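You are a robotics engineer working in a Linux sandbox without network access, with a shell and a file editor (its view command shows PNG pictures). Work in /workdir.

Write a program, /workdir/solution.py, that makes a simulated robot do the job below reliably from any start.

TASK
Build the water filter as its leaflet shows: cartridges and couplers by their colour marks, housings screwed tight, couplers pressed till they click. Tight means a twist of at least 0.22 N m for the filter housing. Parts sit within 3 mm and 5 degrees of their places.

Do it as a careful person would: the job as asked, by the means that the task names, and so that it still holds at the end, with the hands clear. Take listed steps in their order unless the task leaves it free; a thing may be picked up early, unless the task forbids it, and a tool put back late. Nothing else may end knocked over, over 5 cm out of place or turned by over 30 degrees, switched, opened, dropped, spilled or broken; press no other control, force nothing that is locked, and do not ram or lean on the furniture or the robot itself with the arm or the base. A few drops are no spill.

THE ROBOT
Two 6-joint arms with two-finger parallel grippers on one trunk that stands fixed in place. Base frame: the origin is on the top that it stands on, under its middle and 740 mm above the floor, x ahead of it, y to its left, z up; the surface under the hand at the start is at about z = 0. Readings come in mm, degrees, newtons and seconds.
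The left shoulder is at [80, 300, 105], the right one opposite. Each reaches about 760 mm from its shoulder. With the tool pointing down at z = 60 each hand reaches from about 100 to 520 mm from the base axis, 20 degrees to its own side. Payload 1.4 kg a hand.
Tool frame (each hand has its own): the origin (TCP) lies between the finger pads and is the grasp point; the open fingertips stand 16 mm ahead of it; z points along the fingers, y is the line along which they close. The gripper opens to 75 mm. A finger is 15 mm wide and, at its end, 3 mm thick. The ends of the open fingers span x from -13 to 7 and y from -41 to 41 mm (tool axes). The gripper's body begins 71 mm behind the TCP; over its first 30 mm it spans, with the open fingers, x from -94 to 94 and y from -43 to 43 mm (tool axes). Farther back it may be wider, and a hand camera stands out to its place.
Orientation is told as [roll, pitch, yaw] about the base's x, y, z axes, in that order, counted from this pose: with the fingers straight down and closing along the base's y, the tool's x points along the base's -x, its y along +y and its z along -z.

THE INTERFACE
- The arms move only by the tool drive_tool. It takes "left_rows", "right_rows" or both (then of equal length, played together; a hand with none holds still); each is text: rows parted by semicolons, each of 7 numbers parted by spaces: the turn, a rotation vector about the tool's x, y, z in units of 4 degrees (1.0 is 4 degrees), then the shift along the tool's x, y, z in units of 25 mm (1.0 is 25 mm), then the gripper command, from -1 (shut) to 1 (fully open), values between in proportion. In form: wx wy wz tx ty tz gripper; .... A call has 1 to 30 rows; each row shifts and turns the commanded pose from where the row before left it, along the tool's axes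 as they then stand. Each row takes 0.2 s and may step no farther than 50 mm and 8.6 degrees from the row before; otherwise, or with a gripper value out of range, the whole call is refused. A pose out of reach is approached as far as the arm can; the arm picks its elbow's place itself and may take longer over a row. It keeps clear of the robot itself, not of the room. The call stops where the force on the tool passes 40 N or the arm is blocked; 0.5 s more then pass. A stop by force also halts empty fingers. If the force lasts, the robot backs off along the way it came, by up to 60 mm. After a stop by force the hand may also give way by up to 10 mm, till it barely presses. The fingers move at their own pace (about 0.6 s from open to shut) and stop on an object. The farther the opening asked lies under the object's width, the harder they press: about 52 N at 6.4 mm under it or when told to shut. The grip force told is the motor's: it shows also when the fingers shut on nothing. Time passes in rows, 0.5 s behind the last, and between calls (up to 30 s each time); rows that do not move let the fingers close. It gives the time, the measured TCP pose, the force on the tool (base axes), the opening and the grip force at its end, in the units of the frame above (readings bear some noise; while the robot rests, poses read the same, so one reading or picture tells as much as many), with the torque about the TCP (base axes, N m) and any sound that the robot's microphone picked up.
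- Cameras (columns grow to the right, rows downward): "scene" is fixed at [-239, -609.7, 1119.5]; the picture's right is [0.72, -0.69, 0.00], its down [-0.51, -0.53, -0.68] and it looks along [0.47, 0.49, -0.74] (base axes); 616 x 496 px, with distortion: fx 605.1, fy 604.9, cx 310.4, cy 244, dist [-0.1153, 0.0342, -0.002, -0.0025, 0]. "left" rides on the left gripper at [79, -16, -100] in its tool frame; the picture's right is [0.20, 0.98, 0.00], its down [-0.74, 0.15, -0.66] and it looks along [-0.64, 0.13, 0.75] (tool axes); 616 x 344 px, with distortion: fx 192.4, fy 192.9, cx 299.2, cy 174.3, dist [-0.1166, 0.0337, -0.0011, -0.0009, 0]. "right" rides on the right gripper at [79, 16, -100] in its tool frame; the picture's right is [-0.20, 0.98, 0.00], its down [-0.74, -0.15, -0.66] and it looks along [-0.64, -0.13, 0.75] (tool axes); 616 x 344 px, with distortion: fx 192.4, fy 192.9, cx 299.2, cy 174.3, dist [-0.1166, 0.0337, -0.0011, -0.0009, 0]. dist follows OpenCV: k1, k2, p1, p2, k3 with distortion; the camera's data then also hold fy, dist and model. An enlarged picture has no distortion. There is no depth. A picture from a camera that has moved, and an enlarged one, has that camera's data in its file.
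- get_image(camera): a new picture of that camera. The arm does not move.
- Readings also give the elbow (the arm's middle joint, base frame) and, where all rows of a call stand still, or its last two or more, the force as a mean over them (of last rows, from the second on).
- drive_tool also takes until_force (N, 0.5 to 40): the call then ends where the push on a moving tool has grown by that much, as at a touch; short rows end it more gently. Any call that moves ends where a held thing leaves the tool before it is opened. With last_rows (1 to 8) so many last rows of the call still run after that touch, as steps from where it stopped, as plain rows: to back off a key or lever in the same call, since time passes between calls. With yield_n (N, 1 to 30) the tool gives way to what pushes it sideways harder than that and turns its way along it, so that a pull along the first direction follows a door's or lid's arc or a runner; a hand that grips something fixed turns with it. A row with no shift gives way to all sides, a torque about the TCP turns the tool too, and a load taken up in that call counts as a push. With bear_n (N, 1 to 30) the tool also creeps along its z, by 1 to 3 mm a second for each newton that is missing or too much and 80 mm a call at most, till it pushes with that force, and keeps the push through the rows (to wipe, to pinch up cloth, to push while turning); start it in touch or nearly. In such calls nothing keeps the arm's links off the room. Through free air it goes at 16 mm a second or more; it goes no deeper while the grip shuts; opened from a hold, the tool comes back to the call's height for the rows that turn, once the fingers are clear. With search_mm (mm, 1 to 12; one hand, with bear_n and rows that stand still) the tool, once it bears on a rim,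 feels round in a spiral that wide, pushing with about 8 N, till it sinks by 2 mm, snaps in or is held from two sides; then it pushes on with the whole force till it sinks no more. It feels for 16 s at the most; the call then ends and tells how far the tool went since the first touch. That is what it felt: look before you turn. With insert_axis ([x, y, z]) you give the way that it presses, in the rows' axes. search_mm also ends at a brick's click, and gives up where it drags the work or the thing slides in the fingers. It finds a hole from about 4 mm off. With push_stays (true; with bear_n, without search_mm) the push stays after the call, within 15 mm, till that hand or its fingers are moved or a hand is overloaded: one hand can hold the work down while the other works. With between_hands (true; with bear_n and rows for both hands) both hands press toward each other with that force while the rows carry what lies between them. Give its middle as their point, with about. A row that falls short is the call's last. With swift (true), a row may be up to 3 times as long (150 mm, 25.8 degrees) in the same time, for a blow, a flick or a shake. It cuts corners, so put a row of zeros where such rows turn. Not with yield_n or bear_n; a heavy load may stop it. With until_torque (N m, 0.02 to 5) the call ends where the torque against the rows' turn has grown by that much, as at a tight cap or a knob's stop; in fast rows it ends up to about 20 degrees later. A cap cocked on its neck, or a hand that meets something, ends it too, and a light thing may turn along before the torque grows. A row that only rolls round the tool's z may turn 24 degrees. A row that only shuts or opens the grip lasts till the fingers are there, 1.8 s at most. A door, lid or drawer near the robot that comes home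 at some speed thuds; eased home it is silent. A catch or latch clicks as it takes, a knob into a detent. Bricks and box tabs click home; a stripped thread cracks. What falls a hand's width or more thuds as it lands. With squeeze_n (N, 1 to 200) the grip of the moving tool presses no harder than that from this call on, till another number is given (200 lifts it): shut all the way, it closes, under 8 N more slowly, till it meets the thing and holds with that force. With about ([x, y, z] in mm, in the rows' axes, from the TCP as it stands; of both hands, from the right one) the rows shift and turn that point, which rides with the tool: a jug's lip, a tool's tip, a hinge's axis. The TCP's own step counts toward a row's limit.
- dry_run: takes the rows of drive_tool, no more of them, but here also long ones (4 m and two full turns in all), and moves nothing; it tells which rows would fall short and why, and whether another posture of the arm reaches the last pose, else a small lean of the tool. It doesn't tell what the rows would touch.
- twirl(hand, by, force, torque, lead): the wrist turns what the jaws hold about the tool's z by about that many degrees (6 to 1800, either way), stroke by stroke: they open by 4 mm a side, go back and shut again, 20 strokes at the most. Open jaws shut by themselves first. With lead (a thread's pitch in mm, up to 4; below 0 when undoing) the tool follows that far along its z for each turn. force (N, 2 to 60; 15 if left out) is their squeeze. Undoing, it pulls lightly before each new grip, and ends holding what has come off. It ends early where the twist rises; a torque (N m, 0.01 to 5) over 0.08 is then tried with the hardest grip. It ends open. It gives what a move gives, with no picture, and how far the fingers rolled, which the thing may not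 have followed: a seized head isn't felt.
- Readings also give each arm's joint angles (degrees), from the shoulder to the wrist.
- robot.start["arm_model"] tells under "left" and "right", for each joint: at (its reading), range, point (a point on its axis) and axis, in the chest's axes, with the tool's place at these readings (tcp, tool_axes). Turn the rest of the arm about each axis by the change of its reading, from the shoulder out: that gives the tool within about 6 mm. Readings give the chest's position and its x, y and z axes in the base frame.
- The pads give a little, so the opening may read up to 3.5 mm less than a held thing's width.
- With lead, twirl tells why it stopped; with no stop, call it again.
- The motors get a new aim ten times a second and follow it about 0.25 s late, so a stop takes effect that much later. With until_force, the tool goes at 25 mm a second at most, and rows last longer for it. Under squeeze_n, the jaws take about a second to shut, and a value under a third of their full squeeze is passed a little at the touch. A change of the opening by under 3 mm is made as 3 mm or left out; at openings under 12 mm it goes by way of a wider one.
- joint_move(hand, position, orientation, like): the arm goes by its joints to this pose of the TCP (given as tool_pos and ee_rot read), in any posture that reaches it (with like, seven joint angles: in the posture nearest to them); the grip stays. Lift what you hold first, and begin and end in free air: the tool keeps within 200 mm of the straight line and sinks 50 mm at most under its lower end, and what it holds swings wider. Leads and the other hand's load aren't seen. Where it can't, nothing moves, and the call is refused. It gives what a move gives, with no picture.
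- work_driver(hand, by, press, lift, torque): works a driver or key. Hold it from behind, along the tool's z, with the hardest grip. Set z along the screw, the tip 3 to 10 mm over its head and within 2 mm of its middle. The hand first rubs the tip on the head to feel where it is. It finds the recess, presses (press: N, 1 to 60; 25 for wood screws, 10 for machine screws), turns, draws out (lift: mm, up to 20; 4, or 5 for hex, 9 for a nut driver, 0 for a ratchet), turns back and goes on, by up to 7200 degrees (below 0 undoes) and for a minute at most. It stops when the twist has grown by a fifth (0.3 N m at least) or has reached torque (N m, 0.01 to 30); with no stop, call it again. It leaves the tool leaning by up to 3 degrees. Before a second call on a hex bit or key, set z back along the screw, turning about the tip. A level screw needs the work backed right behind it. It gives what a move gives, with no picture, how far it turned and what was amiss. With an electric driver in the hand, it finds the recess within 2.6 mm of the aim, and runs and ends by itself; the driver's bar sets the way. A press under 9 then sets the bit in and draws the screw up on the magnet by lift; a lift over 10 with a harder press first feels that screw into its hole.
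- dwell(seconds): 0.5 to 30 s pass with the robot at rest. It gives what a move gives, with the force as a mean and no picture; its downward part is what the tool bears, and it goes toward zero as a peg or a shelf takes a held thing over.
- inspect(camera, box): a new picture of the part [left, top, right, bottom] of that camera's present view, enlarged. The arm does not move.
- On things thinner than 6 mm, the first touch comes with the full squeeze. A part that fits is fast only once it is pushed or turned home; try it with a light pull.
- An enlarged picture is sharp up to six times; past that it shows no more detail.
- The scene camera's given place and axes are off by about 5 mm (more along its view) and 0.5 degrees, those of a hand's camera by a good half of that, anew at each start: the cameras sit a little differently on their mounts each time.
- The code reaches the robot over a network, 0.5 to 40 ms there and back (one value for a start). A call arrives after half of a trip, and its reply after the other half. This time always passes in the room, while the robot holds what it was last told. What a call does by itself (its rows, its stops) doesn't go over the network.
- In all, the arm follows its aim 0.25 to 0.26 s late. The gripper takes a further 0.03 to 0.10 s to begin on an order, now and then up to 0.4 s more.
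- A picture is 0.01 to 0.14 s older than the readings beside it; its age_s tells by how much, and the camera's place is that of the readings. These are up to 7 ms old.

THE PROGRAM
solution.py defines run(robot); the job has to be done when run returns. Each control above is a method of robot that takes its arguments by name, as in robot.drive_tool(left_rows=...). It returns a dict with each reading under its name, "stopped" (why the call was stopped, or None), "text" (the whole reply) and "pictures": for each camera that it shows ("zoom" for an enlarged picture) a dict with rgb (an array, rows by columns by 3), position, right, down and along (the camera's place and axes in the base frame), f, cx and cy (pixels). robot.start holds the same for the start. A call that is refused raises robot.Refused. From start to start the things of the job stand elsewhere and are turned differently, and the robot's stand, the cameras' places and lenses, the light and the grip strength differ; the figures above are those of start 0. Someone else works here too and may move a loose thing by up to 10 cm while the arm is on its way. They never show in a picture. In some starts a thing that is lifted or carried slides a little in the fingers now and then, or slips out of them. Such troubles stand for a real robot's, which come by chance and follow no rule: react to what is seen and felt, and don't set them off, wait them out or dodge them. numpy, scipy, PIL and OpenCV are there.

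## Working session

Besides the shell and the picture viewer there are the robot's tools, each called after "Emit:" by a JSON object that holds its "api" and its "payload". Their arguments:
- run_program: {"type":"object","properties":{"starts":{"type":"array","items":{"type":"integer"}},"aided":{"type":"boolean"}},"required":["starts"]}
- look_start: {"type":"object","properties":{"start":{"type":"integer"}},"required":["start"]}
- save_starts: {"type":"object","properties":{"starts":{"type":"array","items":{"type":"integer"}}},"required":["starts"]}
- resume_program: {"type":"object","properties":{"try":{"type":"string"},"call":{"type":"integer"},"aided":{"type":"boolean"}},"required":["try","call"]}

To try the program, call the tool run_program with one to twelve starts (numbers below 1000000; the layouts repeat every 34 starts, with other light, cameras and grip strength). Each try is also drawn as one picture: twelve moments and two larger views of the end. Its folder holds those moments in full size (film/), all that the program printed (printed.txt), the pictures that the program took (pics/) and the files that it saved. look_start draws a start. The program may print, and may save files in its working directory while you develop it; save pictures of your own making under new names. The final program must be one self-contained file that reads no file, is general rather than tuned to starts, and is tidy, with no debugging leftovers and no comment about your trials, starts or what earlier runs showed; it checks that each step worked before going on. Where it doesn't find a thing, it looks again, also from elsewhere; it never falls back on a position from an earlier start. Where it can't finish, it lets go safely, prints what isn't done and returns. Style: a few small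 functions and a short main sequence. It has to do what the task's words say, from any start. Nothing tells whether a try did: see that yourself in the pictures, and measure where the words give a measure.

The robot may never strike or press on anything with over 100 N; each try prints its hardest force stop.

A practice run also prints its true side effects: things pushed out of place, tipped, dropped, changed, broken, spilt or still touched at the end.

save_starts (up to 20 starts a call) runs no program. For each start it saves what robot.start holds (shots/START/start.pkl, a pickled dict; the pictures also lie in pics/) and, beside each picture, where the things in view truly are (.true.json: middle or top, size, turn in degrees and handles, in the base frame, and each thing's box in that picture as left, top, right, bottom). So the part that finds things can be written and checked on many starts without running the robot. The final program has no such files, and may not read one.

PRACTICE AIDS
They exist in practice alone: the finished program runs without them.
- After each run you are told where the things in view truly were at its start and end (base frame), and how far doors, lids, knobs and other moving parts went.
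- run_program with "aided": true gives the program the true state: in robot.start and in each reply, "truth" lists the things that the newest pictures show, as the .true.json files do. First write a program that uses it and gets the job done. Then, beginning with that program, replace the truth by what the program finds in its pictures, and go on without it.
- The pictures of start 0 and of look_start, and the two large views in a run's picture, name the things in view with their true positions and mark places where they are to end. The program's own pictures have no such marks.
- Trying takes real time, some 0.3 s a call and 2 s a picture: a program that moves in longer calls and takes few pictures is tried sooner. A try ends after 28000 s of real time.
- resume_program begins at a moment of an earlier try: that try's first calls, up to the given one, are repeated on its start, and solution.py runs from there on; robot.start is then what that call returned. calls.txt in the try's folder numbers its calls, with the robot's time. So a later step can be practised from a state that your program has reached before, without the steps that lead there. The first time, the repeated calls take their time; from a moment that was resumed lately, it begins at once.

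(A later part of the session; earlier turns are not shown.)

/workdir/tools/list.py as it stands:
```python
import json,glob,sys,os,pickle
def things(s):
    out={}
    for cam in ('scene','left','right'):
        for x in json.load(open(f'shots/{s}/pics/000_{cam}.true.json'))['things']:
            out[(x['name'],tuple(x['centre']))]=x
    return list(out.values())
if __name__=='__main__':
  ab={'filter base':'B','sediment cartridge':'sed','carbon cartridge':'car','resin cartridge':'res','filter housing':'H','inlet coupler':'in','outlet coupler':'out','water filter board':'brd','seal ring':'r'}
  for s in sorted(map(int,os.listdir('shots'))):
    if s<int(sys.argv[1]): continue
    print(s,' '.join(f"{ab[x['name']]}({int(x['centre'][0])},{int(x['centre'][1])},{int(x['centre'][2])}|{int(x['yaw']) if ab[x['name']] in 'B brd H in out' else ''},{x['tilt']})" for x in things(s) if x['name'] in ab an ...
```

Emit:
{"api": "run_program", "payload": {"starts": [3], "aided": true}}

```text
start 3: the program ran to its end; ended at 0 s after 9 calls; force stops 0; side effects: none; picture: runs/003_start3/film.png
truly, at the start (base frame, mm): filter base middle [404.0, 10.0, 38.0], turned -90.0 degrees; seal ring middle [274.0, 95.0, 23.0], turned -90.0 degrees; sediment cartridge middle [359.0, 323.0, 57.0], turned -74.0 degrees; seal ring middle [274.0, 10.0, 23.0], turned -90.0 degrees; carbon cartridge middle [469.0, 375.0, 57.0], turned 55.0 degrees; seal ring middle [274.0, -75.0, 23.0], turned -90.0 degrees; resin cartridge middle [177.0, 208.0, 48.0], turned -174.0 degrees; filter housing middle [462.0, -257.0, 38.0], turned 85.0 degrees; filter housing middle [372.0, -357.0, 38.0], turned 68.0 degrees; filter housing middle [292.0, -197.0, 38.0], turned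 -14.0 degrees; inlet coupler middle [194.0, -185.0, 14.0], turned -113.0 degrees; outlet coupler middle [192.0, 143.0, 14.0], turned 170.0 degrees; water filter board middle [379.0, 10.0, 12.0], turned -90.0 degrees; water filter leaflet middle [651.0, -26.0, 133.0], turned -90.0 degrees
truly, at the end (base frame, mm): filter base middle [404.0, 10.0, 38.0], turned -90.0 degrees; seal ring middle [274.0, 95.0, 23.0], turned -90.0 degrees; sediment cartridge middle [359.0, 323.0, 57.0], turned -74.0 degrees; seal ring middle [274.0, 10.0, 23.0], turned -90.0 degrees; carbon cartridge middle [469.0, 375.0, 57.0], turned 55.0 degrees; seal ring middle [274.0, -75.0, 23.0], turned -90.0 degrees; resin cartridge middle [177.0, 208.0, 48.0], turned -174.0 degrees; filter housing middle [462.0, -257.0, 38.0], turned 85.0 degrees; filter housing middle [372.0, -357.0, 38.0], turned 68.0 degrees; filter housing middle [292.0, -197.0, 38.0], turned -14.0 degrees; inlet coupler middle [194.0, -185.0, 14.0], turned -113.0 degrees; outlet coupler middle [192.0, 143.0, 14.0], turned 170.0 degrees; water filter board middle [379.0, 10.0, 12.0], turned -90.0 degrees; water filter leaflet middle [651.0, -26.0, 133.0], turned -90.0 degrees
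'cx': -203.8, 'cy': 288.0, 'age_s': 0.131, 'rgb': (500, 616, 3)}
[{'name': 'filter base', 'centre': [404.0, 10.0, 38.0], 'size': [336.0, 96.0, 54.0], 'yaw': -90.0, 'tilt': 0, 'foot_top_z': [11.0, 65.0]}, {'name': 'seal ring', 'centre': [274.0, 95.0, 23.0], 'size': [57.0, 57.0, 3.0], 'yaw': -90.0, 'tilt': 0, 'foot_top_z': [21.0, 24.0]}, {'name': 'sediment cartridge', 'centre': [359.0, 323.0, 57.0], 'size': [38.0, 38.0, 95.0], 'yaw': -74.0, 'tilt': 0, 'foot_top_z': [9.0, 104.0]}, {'name': 'seal ring', 'centre': [274.0, 10.0, 23.0], 'size': [57.0, 57.0, 3.0], 'yaw': -90.0, 'tilt': 0, 'foot_top_z': [21.0, 24.0]}, {'name': 'carbon cartridge', 'centre': [469.0, 375.0, 57.0], 'size': [38.0, 38.0, 95.0], 'yaw': 55.0, 'tilt': 0, 'foot_top_z': [9.0, 104.0]}, {'name': 'seal ring', 'centre': [274.0, -75.0, 23.0], 'size': [57.0, 57.0, 3.0], 'yaw': -90.0, 'tilt': 0, 'foot_top_z': [21.0, 24.0]}, {'name': 'resin cartridge', 'centre': [177.0, 208.0, 48.0], 'size': [38.0, 38.0, 95.0], 'yaw': -174.0, 'tilt': 0, 'foot_top_z': [0.0, 95.0]}, {'name': 'filter housing', 'centre': [462.0, -257.0, 38.0], 'size': [57.0, 57.0, 129.0], 'yaw': 85.0, 'tilt': 90, 'foot_top_z': [9.0, 66.0]}, {'name': 'filter housing', 'centre': [372.0, -357.0, 38.0], 'size': [57.0, 57.0, 129.0], 'yaw': 68.0, 'tilt': 90, 'foot_top_z': [9.0, 66.0]}, {'name': 'filter housing', 'centre': [292.0, -197.0, 38.0], 'size': [57.0, 57.0, 129.0], 'yaw': -14.0, 'tilt': 90, 'foot_top_z': [9.0, 66.0]}, {'name': 'inlet coupler', 'centre': [194.0, -185.0, 14.0], 'size': [25.0, 25.0, 53.0], 'yaw': -113.0, 'tilt': 86, 'foot_top_z': [-5.0, 32.0]}, {'name': 'outlet coupler', 'centre': [192.0, 143.0, 14.0], 'size': [25.0, 25.0, 53.0], 'yaw': 170.0, 'tilt': 87, 'foot_top_z': [0.0, 28.0]}, {'name': 'water filter board', 'centre': [379.0, 10.0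, 12.0], 'size': [820.0, 336.0, 24.0], 'yaw': -90.0, 'tilt': 0, 'foot_top_z': [0.0, 24.0]}, {'name': 'water filter leaflet', 'centre': [651.0, -26.0, 133.0], 'size': [420.0, 193.0, 265.0], 'yaw': -90.0, 'tilt': 0, 'foot_top_z': [0.0, 265.0]}]
['Refused', '__class__', '__delattr__', '__dict__', '__dir__', '__doc__', '__eq__', '__firstlineno__', '__format__', '__ge__', '__getattr__', '__getattribute__', '__getstate__', '__gt__', '__hash__', '__init__', '__init_subclass__', '__le__', '__lt__', '__module__', '__ne__', '__new__', '__reduce__', '__reduce_ex__', '__repr__', '__setattr__', '__sizeof__', '__static_attributes__', '__str__', '__subclasshook__', '__weakref__', '_answer', '_n', 'start']
```

```bash
cd /workdir; ls runs runs/003_start3 runs/003_start3/pics; head -c 1500 runs/003_start3/printed.txt; cat > tools/mont.py <<'E'
import sys,numpy as np
from PIL import Image
def mont(files,out,cols=3,scale=1.0):
    ims=[Image.open(f).convert('RGB') if isinstance(f,str) else Image.fromarray(f) for f in files]
    w=max(i.width for i in ims);h=max(i.height for i in ims)
    rows=(len(ims)+cols-1)//cols
    M=Image.new('RGB',(w*min(cols,len(ims)),h*rows))
    for k,i in enumerate(ims): M.paste(i,((k%cols)*w,(k//cols)*h))
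    if scale!=1: M=M.resize((int(M.width*scale),int(M.height*scale)),Image.LANCZOS)
    M.save(out,quality=90)
if __name__=='__main__':
    mont(sys.argv[4:],sys.argv[1],int(sys.argv[2]),float(sys.argv[3]))
E
python3 tools/mont.py pics/a.jpg 3 0.85 runs/003_start3/pics/*zoom*.png
```

```text
runs:
003_start3

runs/003_start3:
calls.txt
film
film.png
pics
printed.txt
solution.py

runs/003_start3/pics:
000_left.json
000_left.png
000_right.json
000_right.png
000_scene.json
000_scene.png
001_zoom.json
001_zoom.png
002_zoom.json
002_zoom.png
003_zoom.json
003_zoom.png
004_zoom.json
004_zoom.png
005_zoom.json
005_zoom.png
006_zoom.json
006_zoom.png
007_zoom.json
007_zoom.png
008_zoom.json
008_zoom.png
009_zoom.json
009_zoom.png
5.43 times; it has an f, cx and cy of its own
{'position': array([  46.9,   33.6, 1095.5]), 'right': array([-0.1085, -0.9941,  0.    ]), 'down': array([-0.9772,  0.1067, -0.1835]), 'along': array([ 0.1825, -0.0199, -0.983 ]), 'f': 2622.4, 'cx': 644.1, 'cy': 1410.8, 'age_s': 0.121, 'rgb': (500, 616, 3)}
5.42 times; it has an f, cx and cy of its own
{'position': array([  46.9,   33.6, 1095.5]), 'right': array([-0.1085, -0.9941,  0.    ]), 'down': array([-0.9772,  0.1067, -0.1835]), 'along': array([ 0.1825, -0.0199, -0.983 ]), 'f': 2618.3, 'cx': 56.0, 'cy': 1409.8, 'age_s': 0.117, 'rgb': (500, 616, 3)}
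5.50 times; it has an f, cx and cy of its own
{'position': array([  46.9,   33.6, 1095.5]), 'right': array([-0.1085, -0.9941,  0.    ]), 'down': array([-0.9772,  0.1067, -0.1835]), 'along': array([ 0.1825, -0.0199, -0.983 ]), 'f': 2657.3, 'cx': 589.4, 'cy': 1066.7, 'age_s': 0.114, 'rgb': (500, 616, 3)}
5.48 times; it has an f, cx and cy of its own
{'position': array([  46.9,   33.6, 1095.5]), 'right': array([-0.1085, -0.9941,  0.    ]), 'down': array([-0.9772,  0.1067, -0.1835]), 'along': array([ 0.1825, -0.0199, -0.983 ]), 'f': 2647.0, 'cx': 56.7, 'cy': 1092.6, 'age_s': 0.134, 'rgb': (500, 616, 3)}
6.20 times; it has an f, cx and cy of its own
{'position': array([  46.9,   33.6, 1095.5]), 'right': array([-0.1085, -0.9941,  0.    ]), 'down': array([-0.9772,  0.1067, -0.1835]), 'along': array([ 0.1825, -0.0199, -0.983 ]), 'f': 2995.5, 'cx': 591.1, 'cy': 649.1, 'age_s': 0.131, 'rgb'
```

View /workdir/pics/a.jpg

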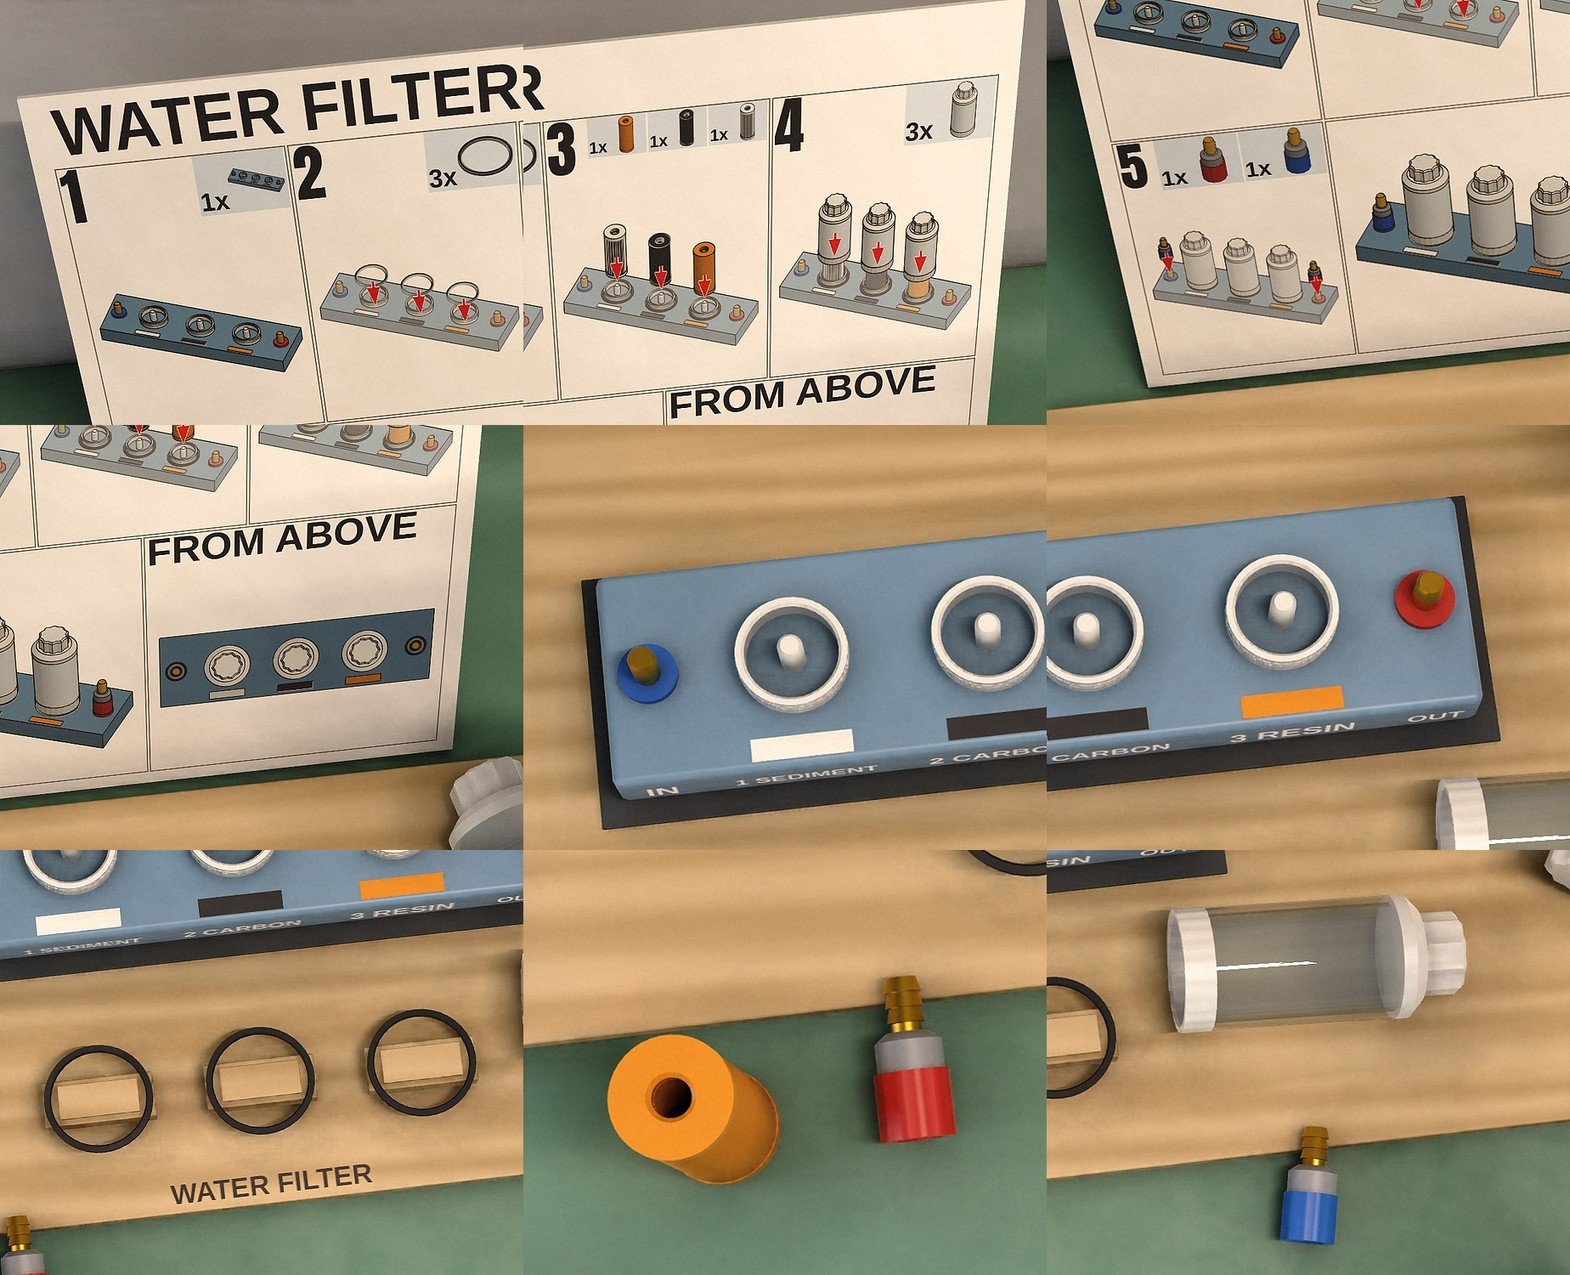

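```bash
cd /workdir; cat > solution.py <<'E'
import numpy as np, cv2
def proj(c,P):
    d=np.array(P,float)-c['position']
    q=np.array([[d@c['right'],d@c['down'],d@c['along']]])
    K=np.array([[c['f'],0,c['cx']],[0,c.get('fy',c['f']),c['cy']],[0,0,1]])
    return cv2.projectPoints(q,np.zeros(3),np.zeros(3),K,np.array(c.get('dist',np.zeros(5))))[0].ravel()
def run(robot):
    c=robot.start['pictures']['scene']
    a=np.array([np.cos(np.radians(-75)),np.sin(np.radians(-75)),0]); B=np.array([423,-47,48])
    for P,w in ((B-a*148,22),(B-a*90,26),([274,-5,20],26),([274,-90,20],26),([318,-355,38],40),([489,-335,74],40),([199,23,14],22),([215,186,57],40),([348,181,57],40)):
        u,v=proj(c,P)
        robot.inspect(camera='scene',box=[int(u-w*1.24),int(v-w),int(u+w*1.24),int(v+w)])
E
```

```text
(no output)
```

Emit:
{"api": "run_program", "payload": {"starts": [4], "aided": true}}

```text
start 4: the program ran to its end; ended at 0 s after 9 calls; force stops 0; side effects: none; picture: runs/004_start4/film.png
truly, at the start (base frame, mm): filter base middle [423.0, -47.0, 37.0], turned -75.0 degrees; seal ring middle [274.0, -5.0, 23.0], turned -90.0 degrees; sediment cartridge middle [348.0, 181.0, 57.0], turned -154.0 degrees; seal ring middle [274.0, -90.0, 23.0], turned -90.0 degrees; carbon cartridge middle [452.0, 285.0, 57.0], turned -167.0 degrees; seal ring middle [274.0, -175.0, 23.0], turned -90.0 degrees; resin cartridge middle [215.0, 186.0, 57.0], turned 175.0 degrees; filter housing middle [489.0, -335.0, 74.0], turned -90.0 degrees; filter housing middle [407.0, -415.0, 38.0], turned 119.0 degrees; filter housing middle [318.0, -355.0, 38.0], turned 122.0 degrees; inlet coupler middle [176.0, -221.0, 12.0], turned -134.0 degrees; outlet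 coupler middle [199.0, 23.0, 14.0], turned -140.0 degrees; water filter board middle [379.0, -90.0, 12.0], turned -90.0 degrees; water filter leaflet middle [649.0, -90.0, 133.0], turned -90.0 degrees
truly, at the end (base frame, mm): filter base middle [423.0, -47.0, 37.0], turned -75.0 degrees; seal ring middle [274.0, -5.0, 23.0], turned -90.0 degrees; sediment cartridge middle [348.0, 181.0, 57.0], turned -154.0 degrees; seal ring middle [274.0, -90.0, 23.0], turned -90.0 degrees; carbon cartridge middle [452.0, 285.0, 57.0], turned -167.0 degrees; seal ring middle [274.0, -175.0, 23.0], turned -90.0 degrees; resin cartridge middle [215.0, 186.0, 57.0], turned 175.0 degrees; filter housing middle [489.0, -335.0, 74.0], turned -90.0 degrees; filter housing middle [407.0, -415.0, 38.0], turned 119.0 degrees; filter housing middle [318.0, -355.0, 38.0], turned 122.0 degrees; inlet coupler middle [176.0, -221.0, 12.0], turned -134.0 degrees; outlet coupler middle [199.0, 23.0, 14.0], turned -140.0 degrees; water filter board middle [379.0, -90.0, 12.0], turned -90.0 degrees; water filter leaflet middle [649.0, -90.0, 133.0], turned -90.0 degrees
```

```bash
cd /workdir; d=$(ls -d runs/* | tail -1); echo $d; python3 tools/mont.py pics/a.jpg 3 1 $d/pics/*zoom*.png
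```

```text
runs/004_start4
```

View /workdir/pics/a.jpg

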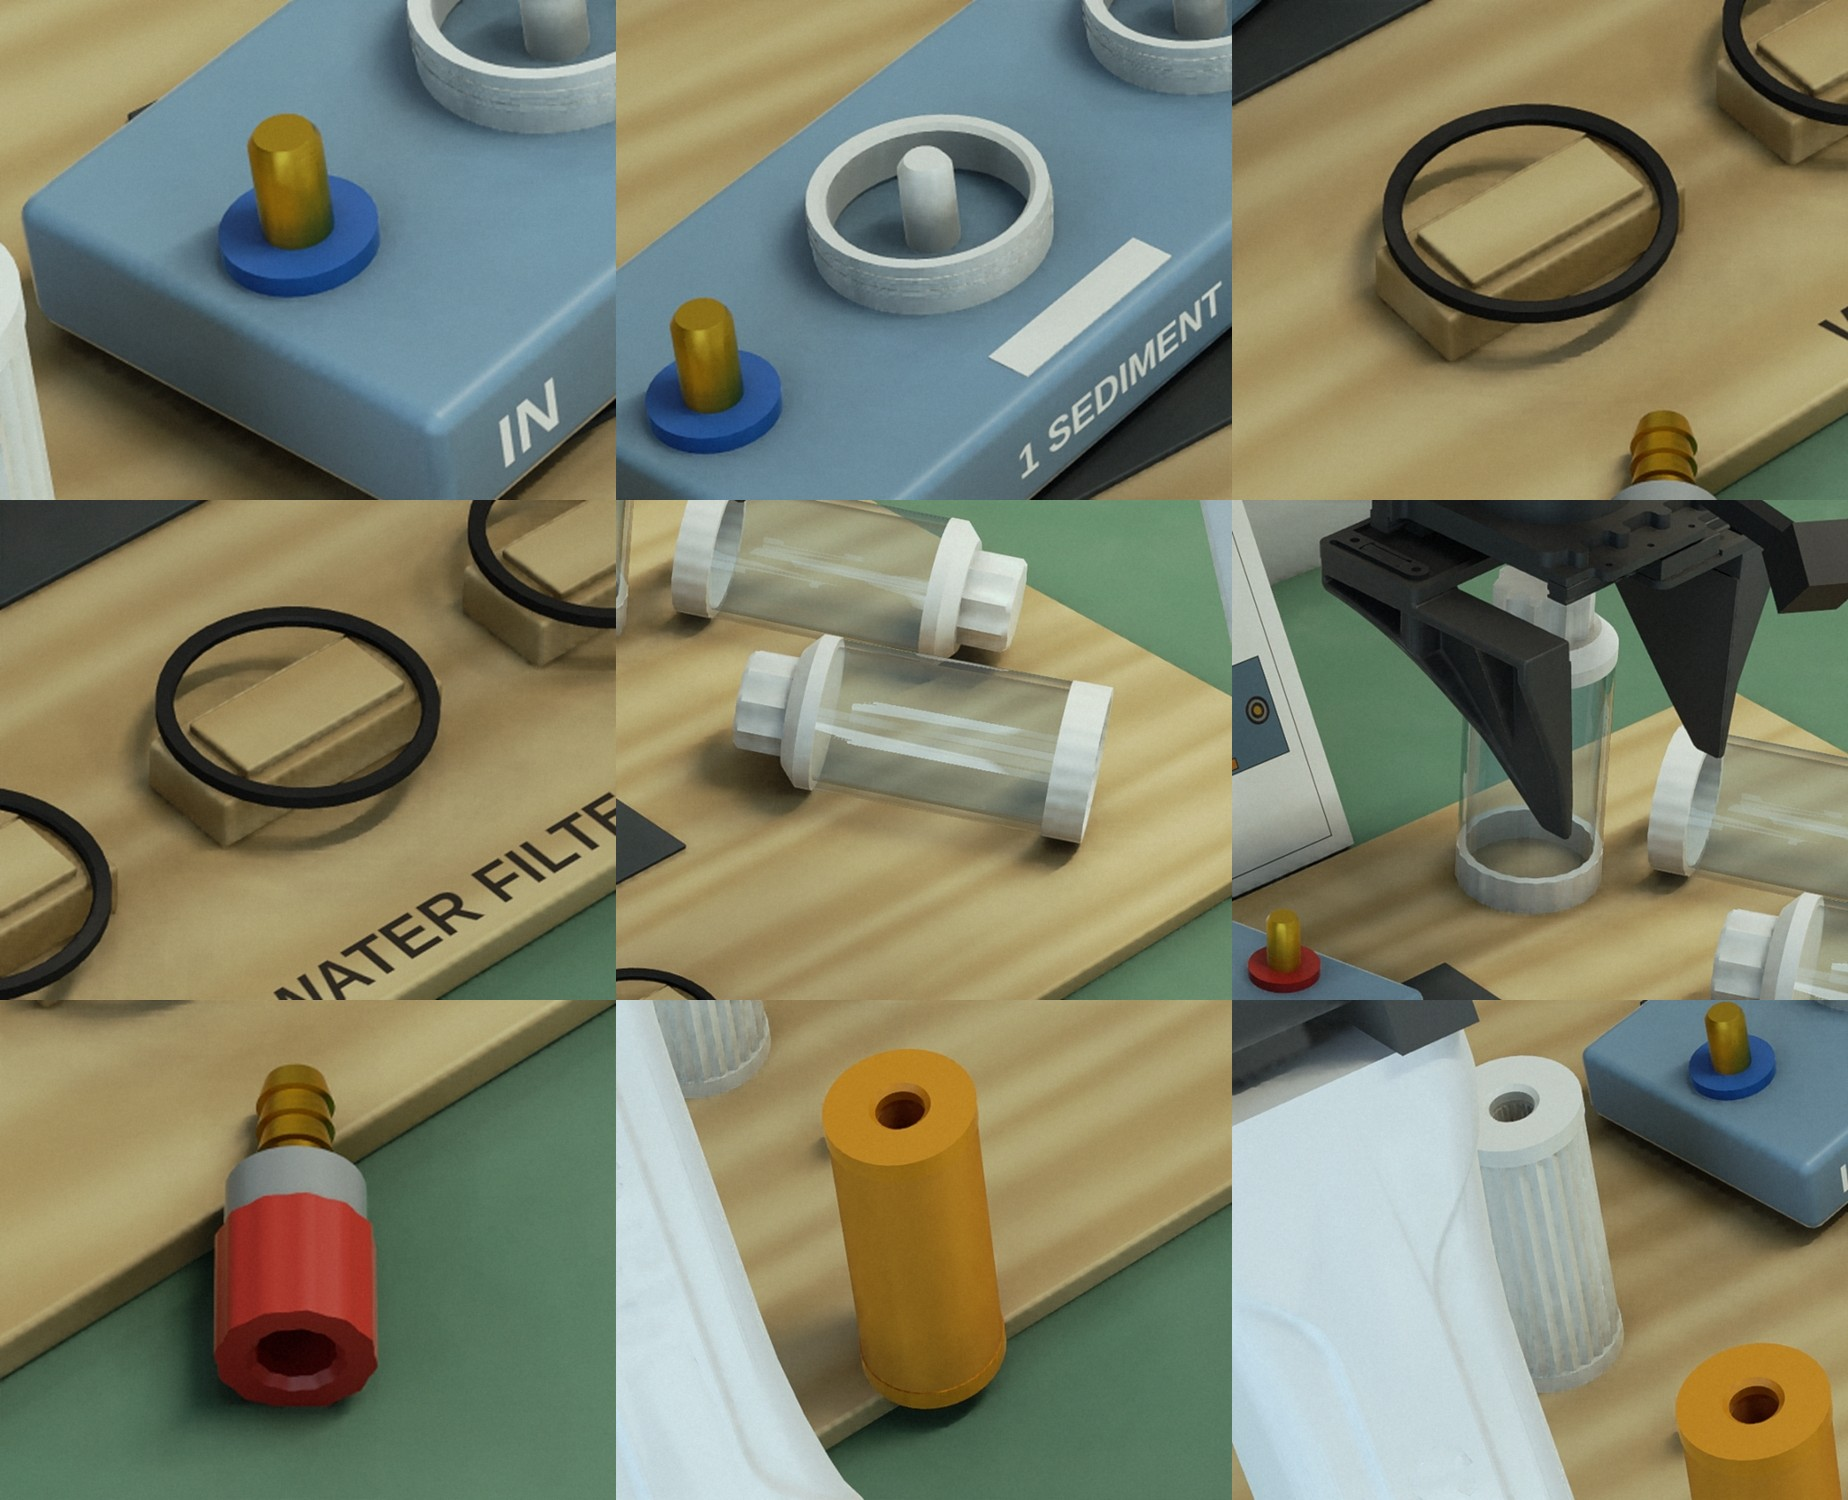

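```bash
cd /workdir; mkdir -p dev
cat > dev/k0.py <<'E'
import numpy as np, cv2, pickle, time
from scipy.spatial.transform import Rotation as Rot
SIDE={'left':1,'right':-1}
DOWN=np.diag([-1.,1,-1])
LO=np.array([-148,-88,2,-88,2,-118.]);HI=np.array([173,118,175,88,178,118.])
def rot(v): return Rot.from_rotvec(v,degrees=True).as_matrix()
def pose(R,p):
    T=np.eye(4);T[:3,:3]=R;T[:3,3]=p;return T
def fk(hand,q,full=False):
    s=SIDE[hand]
    R1=rot([0,0,-s*q[0]]); p1=np.array([60,300*s,105.]); p2=p1+R1@[20,0,0]
    R2=R1@rot([0,q[1],0]); p3=p2+R2@[0,0,264]
    R3=R2@rot([0,q[2],0]); p4=p3+R3@[-60,0,245]
    R4=R3@rot([0,q[3],0]); p5=p4+R4@[0,0,74]
    R5=R4@rot([-s*(q[4]-90),0,0])
    R6=R5@rot([0,0,-s*q[5]])
    T=pose(R6,p5+R6@[44,0,166])
    if full: return T,np.array([p1,p2,p3,p4,p5,p5]),np.array([[0,0,-s],R1[:,1],R1[:,1],R1[:,1],-s*R4[:,0],-s*R5[:,2]])
    return T
def ik(hand,T):
    s=SIDE[hand];R=T[:3,:3]
    w=T[:3,3]-R@[44,0,166]-[60,300*s,105]
    az=np.degrees(np.arctan2(w[1],w[0]))
    L=rot([0,0,-az])@R
    pitch,b,c=Rot.from_matrix(L).as_euler('YXZ',degrees=True)
    pitch%=360
    r=np.hypot(w[0],w[1])-20-74*np.sin(np.radians(pitch)); z=w[2]-74*np.cos(np.radians(pitch))
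    l2=np.hypot(60,245); d=np.hypot(r,z)
    ce=(d*d-264**2-l2**2)/(2*264*l2)
    if abs(ce)>1: return None
    e=np.arccos(ce)
    q2=np.degrees(np.arctan2(r,z)-np.arctan2(l2*np.sin(e),264+l2*np.cos(e)))
    q3=np.degrees(e+np.arctan2(60,245))
    q=np.array([-s*az,q2,q3,pitch-q2-q3,90-s*b,-s*c])
    return q if (q>LO).all() and (q<HI).all() else None
def read_pose(r,hand): return pose(Rot.from_euler('xyz',r[hand+'_ee_rot'],degrees=True).as_matrix()@DOWN,r[hand+'_tool_pos'])
def read_q(r,hand): return np.delete(r[hand+'_joint angles'],2)
def tool(p,az,tilt): return pose(rot([0,0,az])@rot([0,-tilt,0])@DOWN,p)
def proj(c,P):
    d=np.atleast_2d(np.array(P,float))-c['position']
    x,y,z=d@c['right'],d@c['down'],d@c['along']
    x=x/z;y=y/z
    if 'dist' in c:
        k1,k2,p1,p2,_=c['dist'];r=x*x+y*y;g=1+k1*r+k2*r*r
        x,y=x*g+2*p1*x*y+p2*(r+2*x*x),y*g+p1*(r+2*y*y)+2*p2*x*y
    return np.stack([c['f']*x+c['cx'],c.get('fy',c['f'])*y+c['cy']],-1),z
def rows(Ts,grip):
    out=[]
    for A,B in zip(Ts,Ts[1:]):
        D=np.linalg.inv(A)@B
        out.append(' '.join(f'{v:.4f}' for v in [*Rot.from_matrix(D[:3,:3]).as_rotvec(degrees=True)/4,*D[:3,3]/25,grip]))
    return out
def lerp(A,B,n):
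    w=Rot.from_matrix(B[:3,:3]@A[:3,:3].T).as_rotvec(degrees=True)
    return [pose(rot(w*t)@A[:3,:3],A[:3,3]*(1-t)+B[:3,3]*t) for t in np.linspace(0,1,n+1)]
def err(A,B): return np.r_[B[:3,3]-A[:3,3],Rot.from_matrix(B[:3,:3]@A[:3,:3].T).as_rotvec(degrees=True)]
np.set_printoptions(precision=2,suppress=True,linewidth=170)
E
cat > dev/e1.py <<'E'
HP=np.array([[x,y,z,1] for x,y,z in [(0,45,16),(0,-45,16),(110,45,-90),(110,-45,-90),(70,45,-70),(70,-45,-70),(-94,70,-71),(-94,-70,-71),(110,0,-140),(-94,0,-200)]]).T
def safe(hand,q):
    P=(fk(hand,q)@HP)[:3]
    return P[2].min()>(125 if hand=='left' else 95) and (P[0]<520+0.3*P[2]).all() and (P[0]>150).all() and (P[1]*SIDE[hand]>-170).all()
def run(robot):
    rng=np.random.default_rng(1)
    r=robot.start; log=[]; t0=time.time()
    B=[np.array(t['centre']) for t in r['truth'] if t['name']=='filter base'][0]
    corners=B+np.array([[x,y,3] for x in (-48,48) for y in (-168,168)])
    cmd={h:read_pose(r,h) for h in SIDE}; mount={}
    for h in SIDE:
        c=r['pictures'][h]; mount[h]=np.linalg.inv(cmd[h])@pose(np.c_[c['right'],c['down'],c['along']],c['position'])
    def go(h,Ts):
        R=rows([cmd[h]]+Ts[1:],1)
        for i in range(0,len(R),30): r=robot.drive_tool(**{h+'_rows':';'.join(R[i:i+30])})
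        cmd[h]=Ts[-1]
        print(h,'err',err(cmd[h],read_pose(r,h)),'dq',read_q(r,h)-ik(h,cmd[h]),r['stopped'],r[h+'_force'],r[h+'_ft_torque'],r['clock'],round(time.time()-t0),list(r['pictures']))
        return r
    def goq(h,q):
        q0=ik(h,cmd[h]);n=int(max(np.abs(q-q0).sum()/6,np.abs(q-q0)[:3].sum()/3))+2
        return go(h,[fk(h,q0+(q-q0)*t) for t in np.linspace(0,1,n+1)])
    park=np.array([-10,-10,85,70,90,0.])
    for h in SIDE:
        r=go(h,lerp(cmd[h],tool(cmd[h][:3,3]+[0,0,110],0,22),6)); print(r['text'])
        goq(h,park)
    for h in SIDE:
        n=0
        while n<26:
            q=ik(h,tool(rng.uniform([230,-250,100],[520,250,280]),rng.uniform(-150,150),rng.uniform(-60,45)))
            if q is None or (q<LO+4).any() or (q>HI-4).any() or abs(q[4]-90)>65 or q[2]<30: continue
            C=fk(h,q)@mount[h]; c=dict(robot.start['pictures'][h],position=C[:3,3],right=C[:3,0],down=C[:3,1],along=C[:3,2])
            uv,z=proj(c,corners)
            if z.min()<40 or uv.min()<5 or uv[:,0].max()>610 or uv[:,1].max()>235: continue
            q0=ik(h,cmd[h])
            if not all(safe(h,q0+(q-q0)*t) for t in np.linspace(0,1,12)): continue
            r=goq(h,q);n+=1
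            z=robot.inspect(camera=h,box=[int(max(0,uv[:,0].min()-25)),int(max(0,uv[:,1].min()-25)),int(min(616,uv[:,0].max()+25)),int(uv[:,1].max()+25)])
            log.append((h,cmd[h],{k:v for k,v in r.items() if k!='pictures'},z['pictures']['zoom']))
        q=ik(h,cmd[h]); q[1]-=20; goq(h,q)
        goq(h,park)
    pickle.dump(log,open('log.pkl','wb'))
E
cat dev/k0.py dev/e1.py > solution.py
python3 - <<'E'
import sys; sys.path.insert(0,'dev')
from k0 import *
for s in (0,9,13):
  d=pickle.load(open(f'shots/{s}/start.pkl','rb'))
  for h in SIDE:
    q=np.delete(d['arm_model'][h]['at'],2)
    print(err(fk(h,q),read_pose(d,h)),ik(h,read_pose(d,h))-q,d['chest position'],d['arm_model'][h]['point'][0])
E
```

```text
[ 0.09  0.01 -0.22 -0.01 -0.01  0.05] [-0.01  0.01  0.04 -0.06 -0.01  0.04] [0.1, 0.1, 105.0] [60.0, 300.0, -40.9]
[-0.01 -0.06 -0.38 -0.03  0.01 -0.03] [ 0.   -0.    0.09 -0.08  0.03  0.03] [0.1, 0.1, 105.0] [60.0, -300.0, -40.9]
[-0.16 -0.27 -0.4  -0.04  0.02  0.01] [ 0.02 -0.03  0.14 -0.09 -0.04  0.03] [0.1, 0.0, 104.8] [60.0, 300.0, -40.9]
[-0.05 -0.02 -0.22  0.04 -0.04 -0.01] [-0.02 -0.06  0.13 -0.12 -0.03 -0.01] [0.1, 0.0, 104.8] [60.0, -300.0, -40.9]
[ 0.03 -0.04 -0.34 -0.01 -0.05 -0.02] [ 0.01 -0.04  0.13 -0.13 -0.01 -0.01] [0.0, -0.0, 104.9] [60.0, 300.0, -40.9]
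[-0.32  0.05 -0.22  0.03  0.02 -0.04] [-0.01 -0.05  0.11 -0.04 -0.03  0.03] [0.0, -0.0, 104.9] [60.0, -300.0, -40.9]
```

Emit:
{"api": "run_program", "payload": {"starts": [3], "aided": true}}

```text
start 3: the program ran to its end; ended at 294 s after 126 calls; force stops 0; side effects: none; picture: runs/005_start3/film.png
truly, at the start (base frame, mm): filter base middle [404.0, 10.0, 38.0], turned -90.0 degrees; seal ring middle [274.0, 95.0, 23.0], turned -90.0 degrees; sediment cartridge middle [359.0, 323.0, 57.0], turned -74.0 degrees; seal ring middle [274.0, 10.0, 23.0], turned -90.0 degrees; carbon cartridge middle [469.0, 375.0, 57.0], turned 55.0 degrees; seal ring middle [274.0, -75.0, 23.0], turned -90.0 degrees; resin cartridge middle [177.0, 208.0, 48.0], turned -174.0 degrees; filter housing middle [462.0, -257.0, 38.0], turned 85.0 degrees; filter housing middle [372.0, -357.0, 38.0], turned 68.0 degrees; filter housing middle [292.0, -197.0, 38.0], turned -14.0 degrees; inlet coupler middle [194.0, -185.0, 14.0], turned -113.0 degrees; outlet coupler middle [192.0, 143.0, 14.0], turned 170.0 degrees; water filter board middle [379.0, 10.0, 12.0], turned -90.0 degrees; water filter leaflet middle [651.0, -26.0, 133.0], turned -90.0 degrees
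truly, at the end (base frame, mm): filter base middle [404.0, 10.0, 38.0], turned -90.0 degrees; seal ring middle [274.0, 95.0, 23.0], turned -90.0 degrees; sediment cartridge middle [359.0, 323.0, 57.0], turned -74.0 degrees; seal ring middle [274.0, 10.0, 23.0], turned -90.0 degrees; carbon cartridge middle [469.0, 375.0, 57.0], turned 55.0 degrees; seal ring middle [274.0, -75.0, 23.0], turned -90.0 degrees; resin cartridge middle [177.0, 208.0, 48.0], turned -174.0 degrees; filter housing middle [462.0, -257.0, 38.0], turned 85.0 degrees; filter housing middle [372.0, -357.0, 38.0], turned 68.0 degrees; filter housing middle [292.0, -197.0, 38.0], turned -14.0 degrees; inlet coupler middle [194.0, -185.0, 14.0], turned -113.0 degrees; outlet coupler middle [192.0, 143.0, 14.0], turned 170.0 degrees; water filter board middle [379.0, 10.0, 12.0], turned -90.0 degrees
 -5.2] [0.13, -0.06, -0.06] 192.4 132 []
right err [ 3.21  4.07  1.43  0.79 -0.19  1.42] dq [ 0.19  0.82 -0.97  0.26 -0.99 -1.22] None [4.4, 1.4, 3.5] [0.06, -0.02, 0.06] 195.2 133 []
right err [-5.48 -7.7   3.39 -0.23  0.83  0.87] dq [-0.42 -1.45  1.08  1.05 -0.82 -1.13] None [-5.8, -6.8, -3.3] [-0.05, 0.13, 0.14] 204.3 139 []
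right err [ 8.21  3.35 -5.88 -0.24 -0.7   0.97] dq [ 0.09  1.3  -0.34 -1.52  0.4  -0.97] None [7.1, 5.6, 3.6] [-0.02, -0.13, 0.05] 207.1 141 []
right err [-0.53 -2.02 -3.26 -0.83  1.66  0.76] dq [-0.72  0.86 -0.83  1.52 -1.42 -0.93] None [4.6, 3.6, 4.6] [-0.05, 0.11, 0.16] 212.1 144 []
right err [-2.51  1.2  -3.41 -1.98 -0.99  0.86] dq [ 0.42 -0.82  0.9  -0.88  1.56 -1.02] None [-6.8, 4.1, -2.1] [-0.17, -0.11, 0.01] 221.7 149 []
right err [ 2.04  1.59 -7.63  1.42  1.63 -1.58] dq [-0.93  0.95  0.74 -0.55 -1.47  1.29] None [1.7, -0.9, -4.2] [0.13, -0.03, -0.04] 229.9 154 []
right err [-4.33 -0.11  2.38 -0.77 -0.6  -1.2 ] dq [ 0.62 -1.4   1.27 -0.55  1.13  1.65] None [-5.4, 0.7, -2.3] [-0.06, -0.07, -0.12] 234.7 156 []
right err [ 4.79 -1.42  7.88 -1.33 -2.14 -1.  ] dq [ 0.44 -1.2  -0.55 -1.05  1.33  1.65] None [-0.7, 1.7, 2.1] [-0.16, -0.08, -0.1] 238.1 159 []
right err [  4.25   0.35 -11.29  -0.4    1.51   1.13] dq [-0.62  1.16  1.27 -0.7  -1.09 -1.51] None [1.6, -0.7, -4.5] [0.08, -0.05, 0.12] 245.4 163 []
right err [ 0.25 -0.57  8.49  1.51 -0.55  1.25] dq [-0.55 -0.89 -1.01  0.48 -1.12 -1.68] None [0.7, -2.2, 2.0] [0.03, 0.09, 0.11] 249.4 165 []
right err [-4.96 -7.07  6.42  0.61  1.25 -0.84] dq [-0.51 -1.63  0.84  1.26 -1.19  0.87] None [-4.0, -8.0, -3.4] [0.01, 0.17, -0.06] 256.9 170 []
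right err [ 0.48 -0.47 -7.39 -1.35  1.49 -0.95] dq [ 0.47  1.43 -0.49  0.15  1.21  1.56] None [9.8, 1.2, 2.3] [-0.12, 0.04, -0.06] 266.9 176 []
right err [ 3.84  2.66  5.36  0.7  -0.17  0.64] dq [-0.55  1.11 -1.84  0.6  -0.98 -0.97] None [5.6, -0.4, 4.3] [0.08, -0.03, 0.12] 274.4 180 []
right err [-3.82 -1.1   8.54 -0.58 -0.26 -0.93] dq [ 0.54 -1.56 -0.61  1.52  1.18  1.23] None [-1.1, 1.1, 2.8] [-0.16, 0.12, -0.13] 278.7 183 []
right err [-0.74 -1.17  0.38 -0.61  0.85  1.27] dq [-0.52  0.59 -1.09  1.62 -1.16 -1.34] None [5.8, 1.6, 3.5] [-0.04, 0.13, 0.11] 283.4 187 []
right err [-0.32 -1.74  3.45 -0.35  0.23  0.35] dq [-0.52  0.29 -1.29  1.42 -0.66 -0.64] None [3.0, -1.7, 3.8] [-0.07, 0.07, 0.14] 285.6 189 []
right err [ 1.22  3.96  1.18  0.17 -0.94  1.43] dq [ 0.4 -0.5  0.4 -0.7 -0.9 -0.7] None [-4.0, 1.8, -7.2] [0.01, -0.12, 0.17] 294.1 193 []
```

```bash
cd /workdir; d=$(ls -d runs/* | tail -1); echo $d; ls $d; sed -n '1,22p' $d/printed.txt | cut -c1-200; grep err $d/printed.txt | cut -c1-190 | sed 's/  */ /g' | head -34
```

```text
runs/005_start3
calls.txt
film
film.png
log.pkl
pics
printed.txt
solution.py
left err [-2.4   0.5  -8.4  -0.47  2.5  -0.08] dq [-0.29  1.29  0.04  1.17 -0.61 -0.11] None [-1.0, 1.2, -3.7] [-0.1, 0.05, -0.04] 1.8 1 []
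clock: 1.8
left_tool_pos: [393.8, 294.5, 214.7]
left_ee_rot: [-0.5, -19.5, 0.1]
left_force: [-1.0, 1.2, -3.7]
left_ft_torque: [-0.1, 0.05, -0.04]
left_opening: 74.9
left_grasp_force: 0.1
left_joint angles: [0.8, 8.6, 0.0, 74.3, 77.6, 89.8, 0.9]
left_elbow: [118.9, 299.1, 366.0]
right_tool_pos: [399.1, -292.4, 121.8]
right_ee_rot: [1.0, 0.8, -0.4]
right_force: [0.0, 0.7, -0.5]
right_ft_torque: [-0.03, -0.03, 0.0]
right_opening: 74.9
right_grasp_force: 0.0
right_joint angles: [0.7, 25.8, 0.0, 73.7, 81.2, 89.0, 1.1]
right_elbow: [195.2, -297.9, 342.8]
left joints allow a turn about the tool's z of: [120.0, -120.0]
chest position: [0.0, -0.1, 105.1]
chest axes: [[1.0, 0.0, 0.0], [0.0, 1.0, 0.0], [0.0, 0.0, 1.0]]
left err [ 0.02  0.94  0.88 -0.01  1.01  0.51] dq [ 0.1  1.1 -1.6  1.5  0.5  0.4] None [4.6, -1.5, 7.0] [0.01, 0.15, 0.07] 5.3 2 []
left err [-2.4 0.5 -8.4 -0.47 2.5 -0.08] dq [-0.29 1.29 0.04 1.17 -0.61 -0.11] None [-1.0, 1.2, -3.7] [-0.1, 0.05, -0.04] 1.8 1 []
left err [ 0.02 0.94 0.88 -0.01 1.01 0.51] dq [ 0.1 1.1 -1.6 1.5 0.5 0.4] None [4.6, -1.5, 7.0] [0.01, 0.15, 0.07] 5.3 2 []
right err [ -3.9 -0.4 -10.6 0.66 3.1 -0.06] dq [-0.42 1.25 0.48 1.27 -0.79 -0.12] None [0.0, -2.0, -2.6] [0.1, 0.13, 0.07] 7.0 4 []
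right err [ 0.22 2.96 -1.42 0.86 1.47 -0.31] dq [ 0.4 1.3 -1.5 1.8 -0.1 0.9] None [5.3, 1.6, 6.4] [0.05, 0.13, -0.1] 10.7 5 []
left err [ 7.57 2.31 2.86 0.2 -1.1 1.5 ] dq [-0.39 0.53 -0.92 -0.85 0.96 0.8 ] None [4.8, 0.5, 5.2] [0.02, -0.12, 0.1] 13.5 7 []
left err [ 0.05 2.21 -0.46 -0.65 0.1 -0.76] dq [-0.51 -0.89 1.15 -0.8 -0.95 -1.01] None [-4.4, 7.8, -7.2] [-0.08, 0.01, -0.08] 19.2 10 []
left err [ 1.64 -0.84 0.53 0.68 0.11 0.52] dq [ 0.34 0.84 -1.16 0.71 0.8 0.61] None [3.9, -2.7, 3.8] [0.06, 0.01, 0.09] 23.0 13 []
left err [-1. 2.83 10.1 -0.45 -0.39 -0.43] dq [-0.3 -0.9 -1.41 1.62 -0.36 -0.69] None [1.8, 0.9, 3.6] [0.05, 0.09, -0.08] 25.8 14 []
left err [-1.48 0.21 1.44 0.86 -0.74 0.56] dq [ 0.47 -0.85 0.79 -0.56 1.24 0.75] None [-8.4, 0.6, -7.7] [0.06, -0.11, 0.13] 30.3 18 []
left err [ 0.96 4.92 -2.89 1.03 1.44 1.34] dq [-0.43 1.18 -1.06 1.33 1.06 0.54] None [7.6, -0.7, 4.7] [0.07, 0.12, 0.12] 33.9 20 []
left err [ 7.14 -0.31 3.44 0.82 -1.13 0.65] dq [ 0.95 0.49 -1.06 -1.18 1.51 1.1 ] None [3.9, -2.7, 5.6] [0.07, -0.07, 0.09] 36.9 24 []
left err [-8.47 6.5 -1.54 0.09 1.47 -0.77] dq [-0.53 -1.26 1.68 0.83 -1.1 -1.11] None [-4.5, 5.1, -4.9] [0.01, 0.11, -0.06] 42.6 27 []
left err [-1.18 -0.01 -2.09 0.5 -0.73 0.91] dq [ 0.52 -0.87 1.56 -1.34 1.02 1.24] None [-6.3, 1.0, -5.5] [0.03, -0.1, 0.09] 46.2 31 []
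left err [ 5.62 -0.22 7.61 0.89 -2.09 0.93] dq [ 0.48 -0.66 -1.09 -0.73 1.12 1.49] None [1.0, -1.5, 3.0] [0.09, -0.09, 0.04] 50.4 35 []
left err [ 5.12 0.88 -1.03 1.26 -0.48 -1.16] dq [ 0.43 1.02 -1.06 0.16 1.22 -0.89] None [6.2, -0.4, 4.1] [0.1, -0.01, -0.04] 52.1 37 []
left err [ 0.34 0.03 0.98 0.05 0.59 -1.04] dq [-0.29 1. -1.39 1.46 -0.75 -1.26] None [5.8, -0.1, 6.2] [-0.02, 0.12, -0.06] 56.3 40 []
left err [ 4.67 -4.44 7.3 -2.48 -1.35 1.49] dq [-0.6 -0.72 -1.1 -0.93 -1.06 0.92] None [2.1, 1.3, 3.7] [-0.12, -0.02, 0.1] 60.4 44 []
left err [-5.5 7.01 -2.19 1.03 1.32 -1.3 ] dq [-0.33 -0.85 1.1 0.94 -1.03 -1.48] None [-4.0, 7.8, -8.0] [0.05, 0.13, -0.1] 68.3 49 []
left err [ 4.91 -1.08 10.52 0.2 -2.75 1.29] dq [ 0.43 -0.89 -1.02 -1.1 1.46 1.41] None [0.2, -1.0, 2.6] [0.06, -0.07, 0.1] 74.7 53 []
left err [ 8.94 -3.56 1.42 -0.68 -1.02 -0.79] dq [-0.16 1.2 -1.44 -0.76 -0.55 -0.73] None [7.1, 0.5, 5.4] [-0.11, -0.12, -0.1] 77.2 56 []
left err [-2.4 0.44 6.51 -1.03 -0.12 -0.87] dq [-0.2 -0.96 -0.38 0.37 -0.92 -0.85] None [0.4, 1.3, 2.9] [0.02, 0.11, -0.1] 83.0 60 []
left err [ 1.51 2.61 0.33 -0.21 -1.1 1.48] dq [-0.21 -1.17 1.35 -1.04 0.96 1.1 ] None [-5.2, 6.4, -7.2] [-0.03, -0.17, 0.06] 85.8 62 []
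left err [ 2.64 -4.25 8.04 -0.89 -2.41 1.16] dq [ 0.53 -0.93 -0.69 -0.88 0.88 1.59] None [-0.5, -1.1, 3.2] [0.02, -0.08, 0.07] 89.0 65 []
left err [ 8.83 -5.38 -4.02 -0.26 -0.1 -1.34] dq [ 0.44 2.03 -1.78 -0.37 -0.32 -0.81] None [6.9, -2.4, 3.0] [-0.08, -0.1, -0.08] 91.5 68 []
left err [ 0.33 -1.05 -8.51 1.1 1.38 0.57] dq [ 0.62 1.05 0.61 -0.05 1.04 0.97] None [-0.5, -0.9, -3.0] [0.05, -0.06, 0.11] 93.1 69 []
left err [ 0.66 -0.34 -1.78 0.87 1.38 -0.95] dq [-0.51 1.34 -1.45 1.47 -1.13 -0.89] None [5.1, -3.6, 4.4] [0.11, 0.13, -0.12] 100.6 74 []
left err [-0.61 -0.45 -1.53 0.12 -1.05 0.65] dq [ 0.53 -0.87 1.27 -1.15 0.93 1.02] None [-6.0, 2.3, -6.3] [-0.03, -0.16, 0.1] 106.5 78 []
left err [-7.02 3.62 2. 0.88 0.35 0.48] dq [ 0.14 -1.03 0.88 0.81 0.68 0.66] None [-7.5, 1.7, -3.6] [0.11, 0.03, 0.05] 110.1 81 []
left err [ 0.45 0.25 -1. 1.67 0.29 -0.74] dq [ 0.74 0.85 -1.02 1.08 1.34 -0.63] None [5.3, -1.9, 4.1] [0.12, 0.05, -0.03] 114.9 85 []
left err [ 2.67 -5.24 -7.48 -0.28 0.43 -1.82] dq [ 0.67 0.64 1.22 -1.31 -0.87 -0.79] None [-1.7, -1.5, -5.5] [-0.07, -0.12, -0.09] 118.3 88 []
left err [ 3.87 -0.93 -4.47 0.09 -0.06 -0.29] dq [-0.03 0.04 1.32 -1.31 -0.27 -0.29] None [0.3, 2.4, -6.2] [-0.04, -0.14, -0.1] 120.5 90 []
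left err [ 0.42 -5.66 -5.02 -0.15 0.38 -1.66] dq [ 0.9 -0.3 1.2 -0.6 -0.5 -0.6] None [-4.0, -1.7, -7.3] [-0.02, -0.04, -0.11] 125.5 92 []
right err [ 6.29 -4.05 5.72 -0.58 -1.95 -1.68] dq [-0.52 -0.73 -0.82 -0.61 1.36 1.25] None [0.5, -0.7, 2.8] [-0.06, -0.08, -0.11] 132.9 96 []
right err [-6.89 -3.06 -0.74 0.62 0.97 0.58] dq [-0.51 -1. 1.25 0.66 -1.12 -1.07] None [-5.5, -4.9, -4.0] [0.03, 0.07, 0.1] 135.4 99 []
```

```bash
cd /workdir; python3 - <<'E'
import sys,pickle; sys.path+=['dev','tools']
from k0 import *
from mont import mont
log=pickle.load(open('runs/005_start3/log.pkl','rb'))
ims=[]
for h,cmd,r,c in log[::6]:
    im=c['rgb'].copy()
    P=[[404+x,10+y,41] for x in (-48,48) for y in (-168,168)]+[[404,10+y,65] for y in (-148,148)]
    for u in proj(c,P)[0]: cv2.circle(im,tuple(int(v) for v in u),3,(255,0,255),-1)
    ims.append(im); print(im.shape,c['f'])
mont(ims,'pics/a.jpg',3,0.8)
E
python3 tools/mont.py pics/b.jpg 3 0.8 $(ls runs/005_start3/film/* | sed -n '2p;3p;5p;7p;8p;10p')
```

```text
(346, 616, 3) 437.2
(346, 616, 3) 454.3
(346, 616, 3) 255.4
(346, 616, 3) 306.9
(346, 616, 3) 363.6
(346, 616, 3) 364.3
(346, 616, 3) 438.8
(346, 616, 3) 397.1
(346, 616, 3) 461.4
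```

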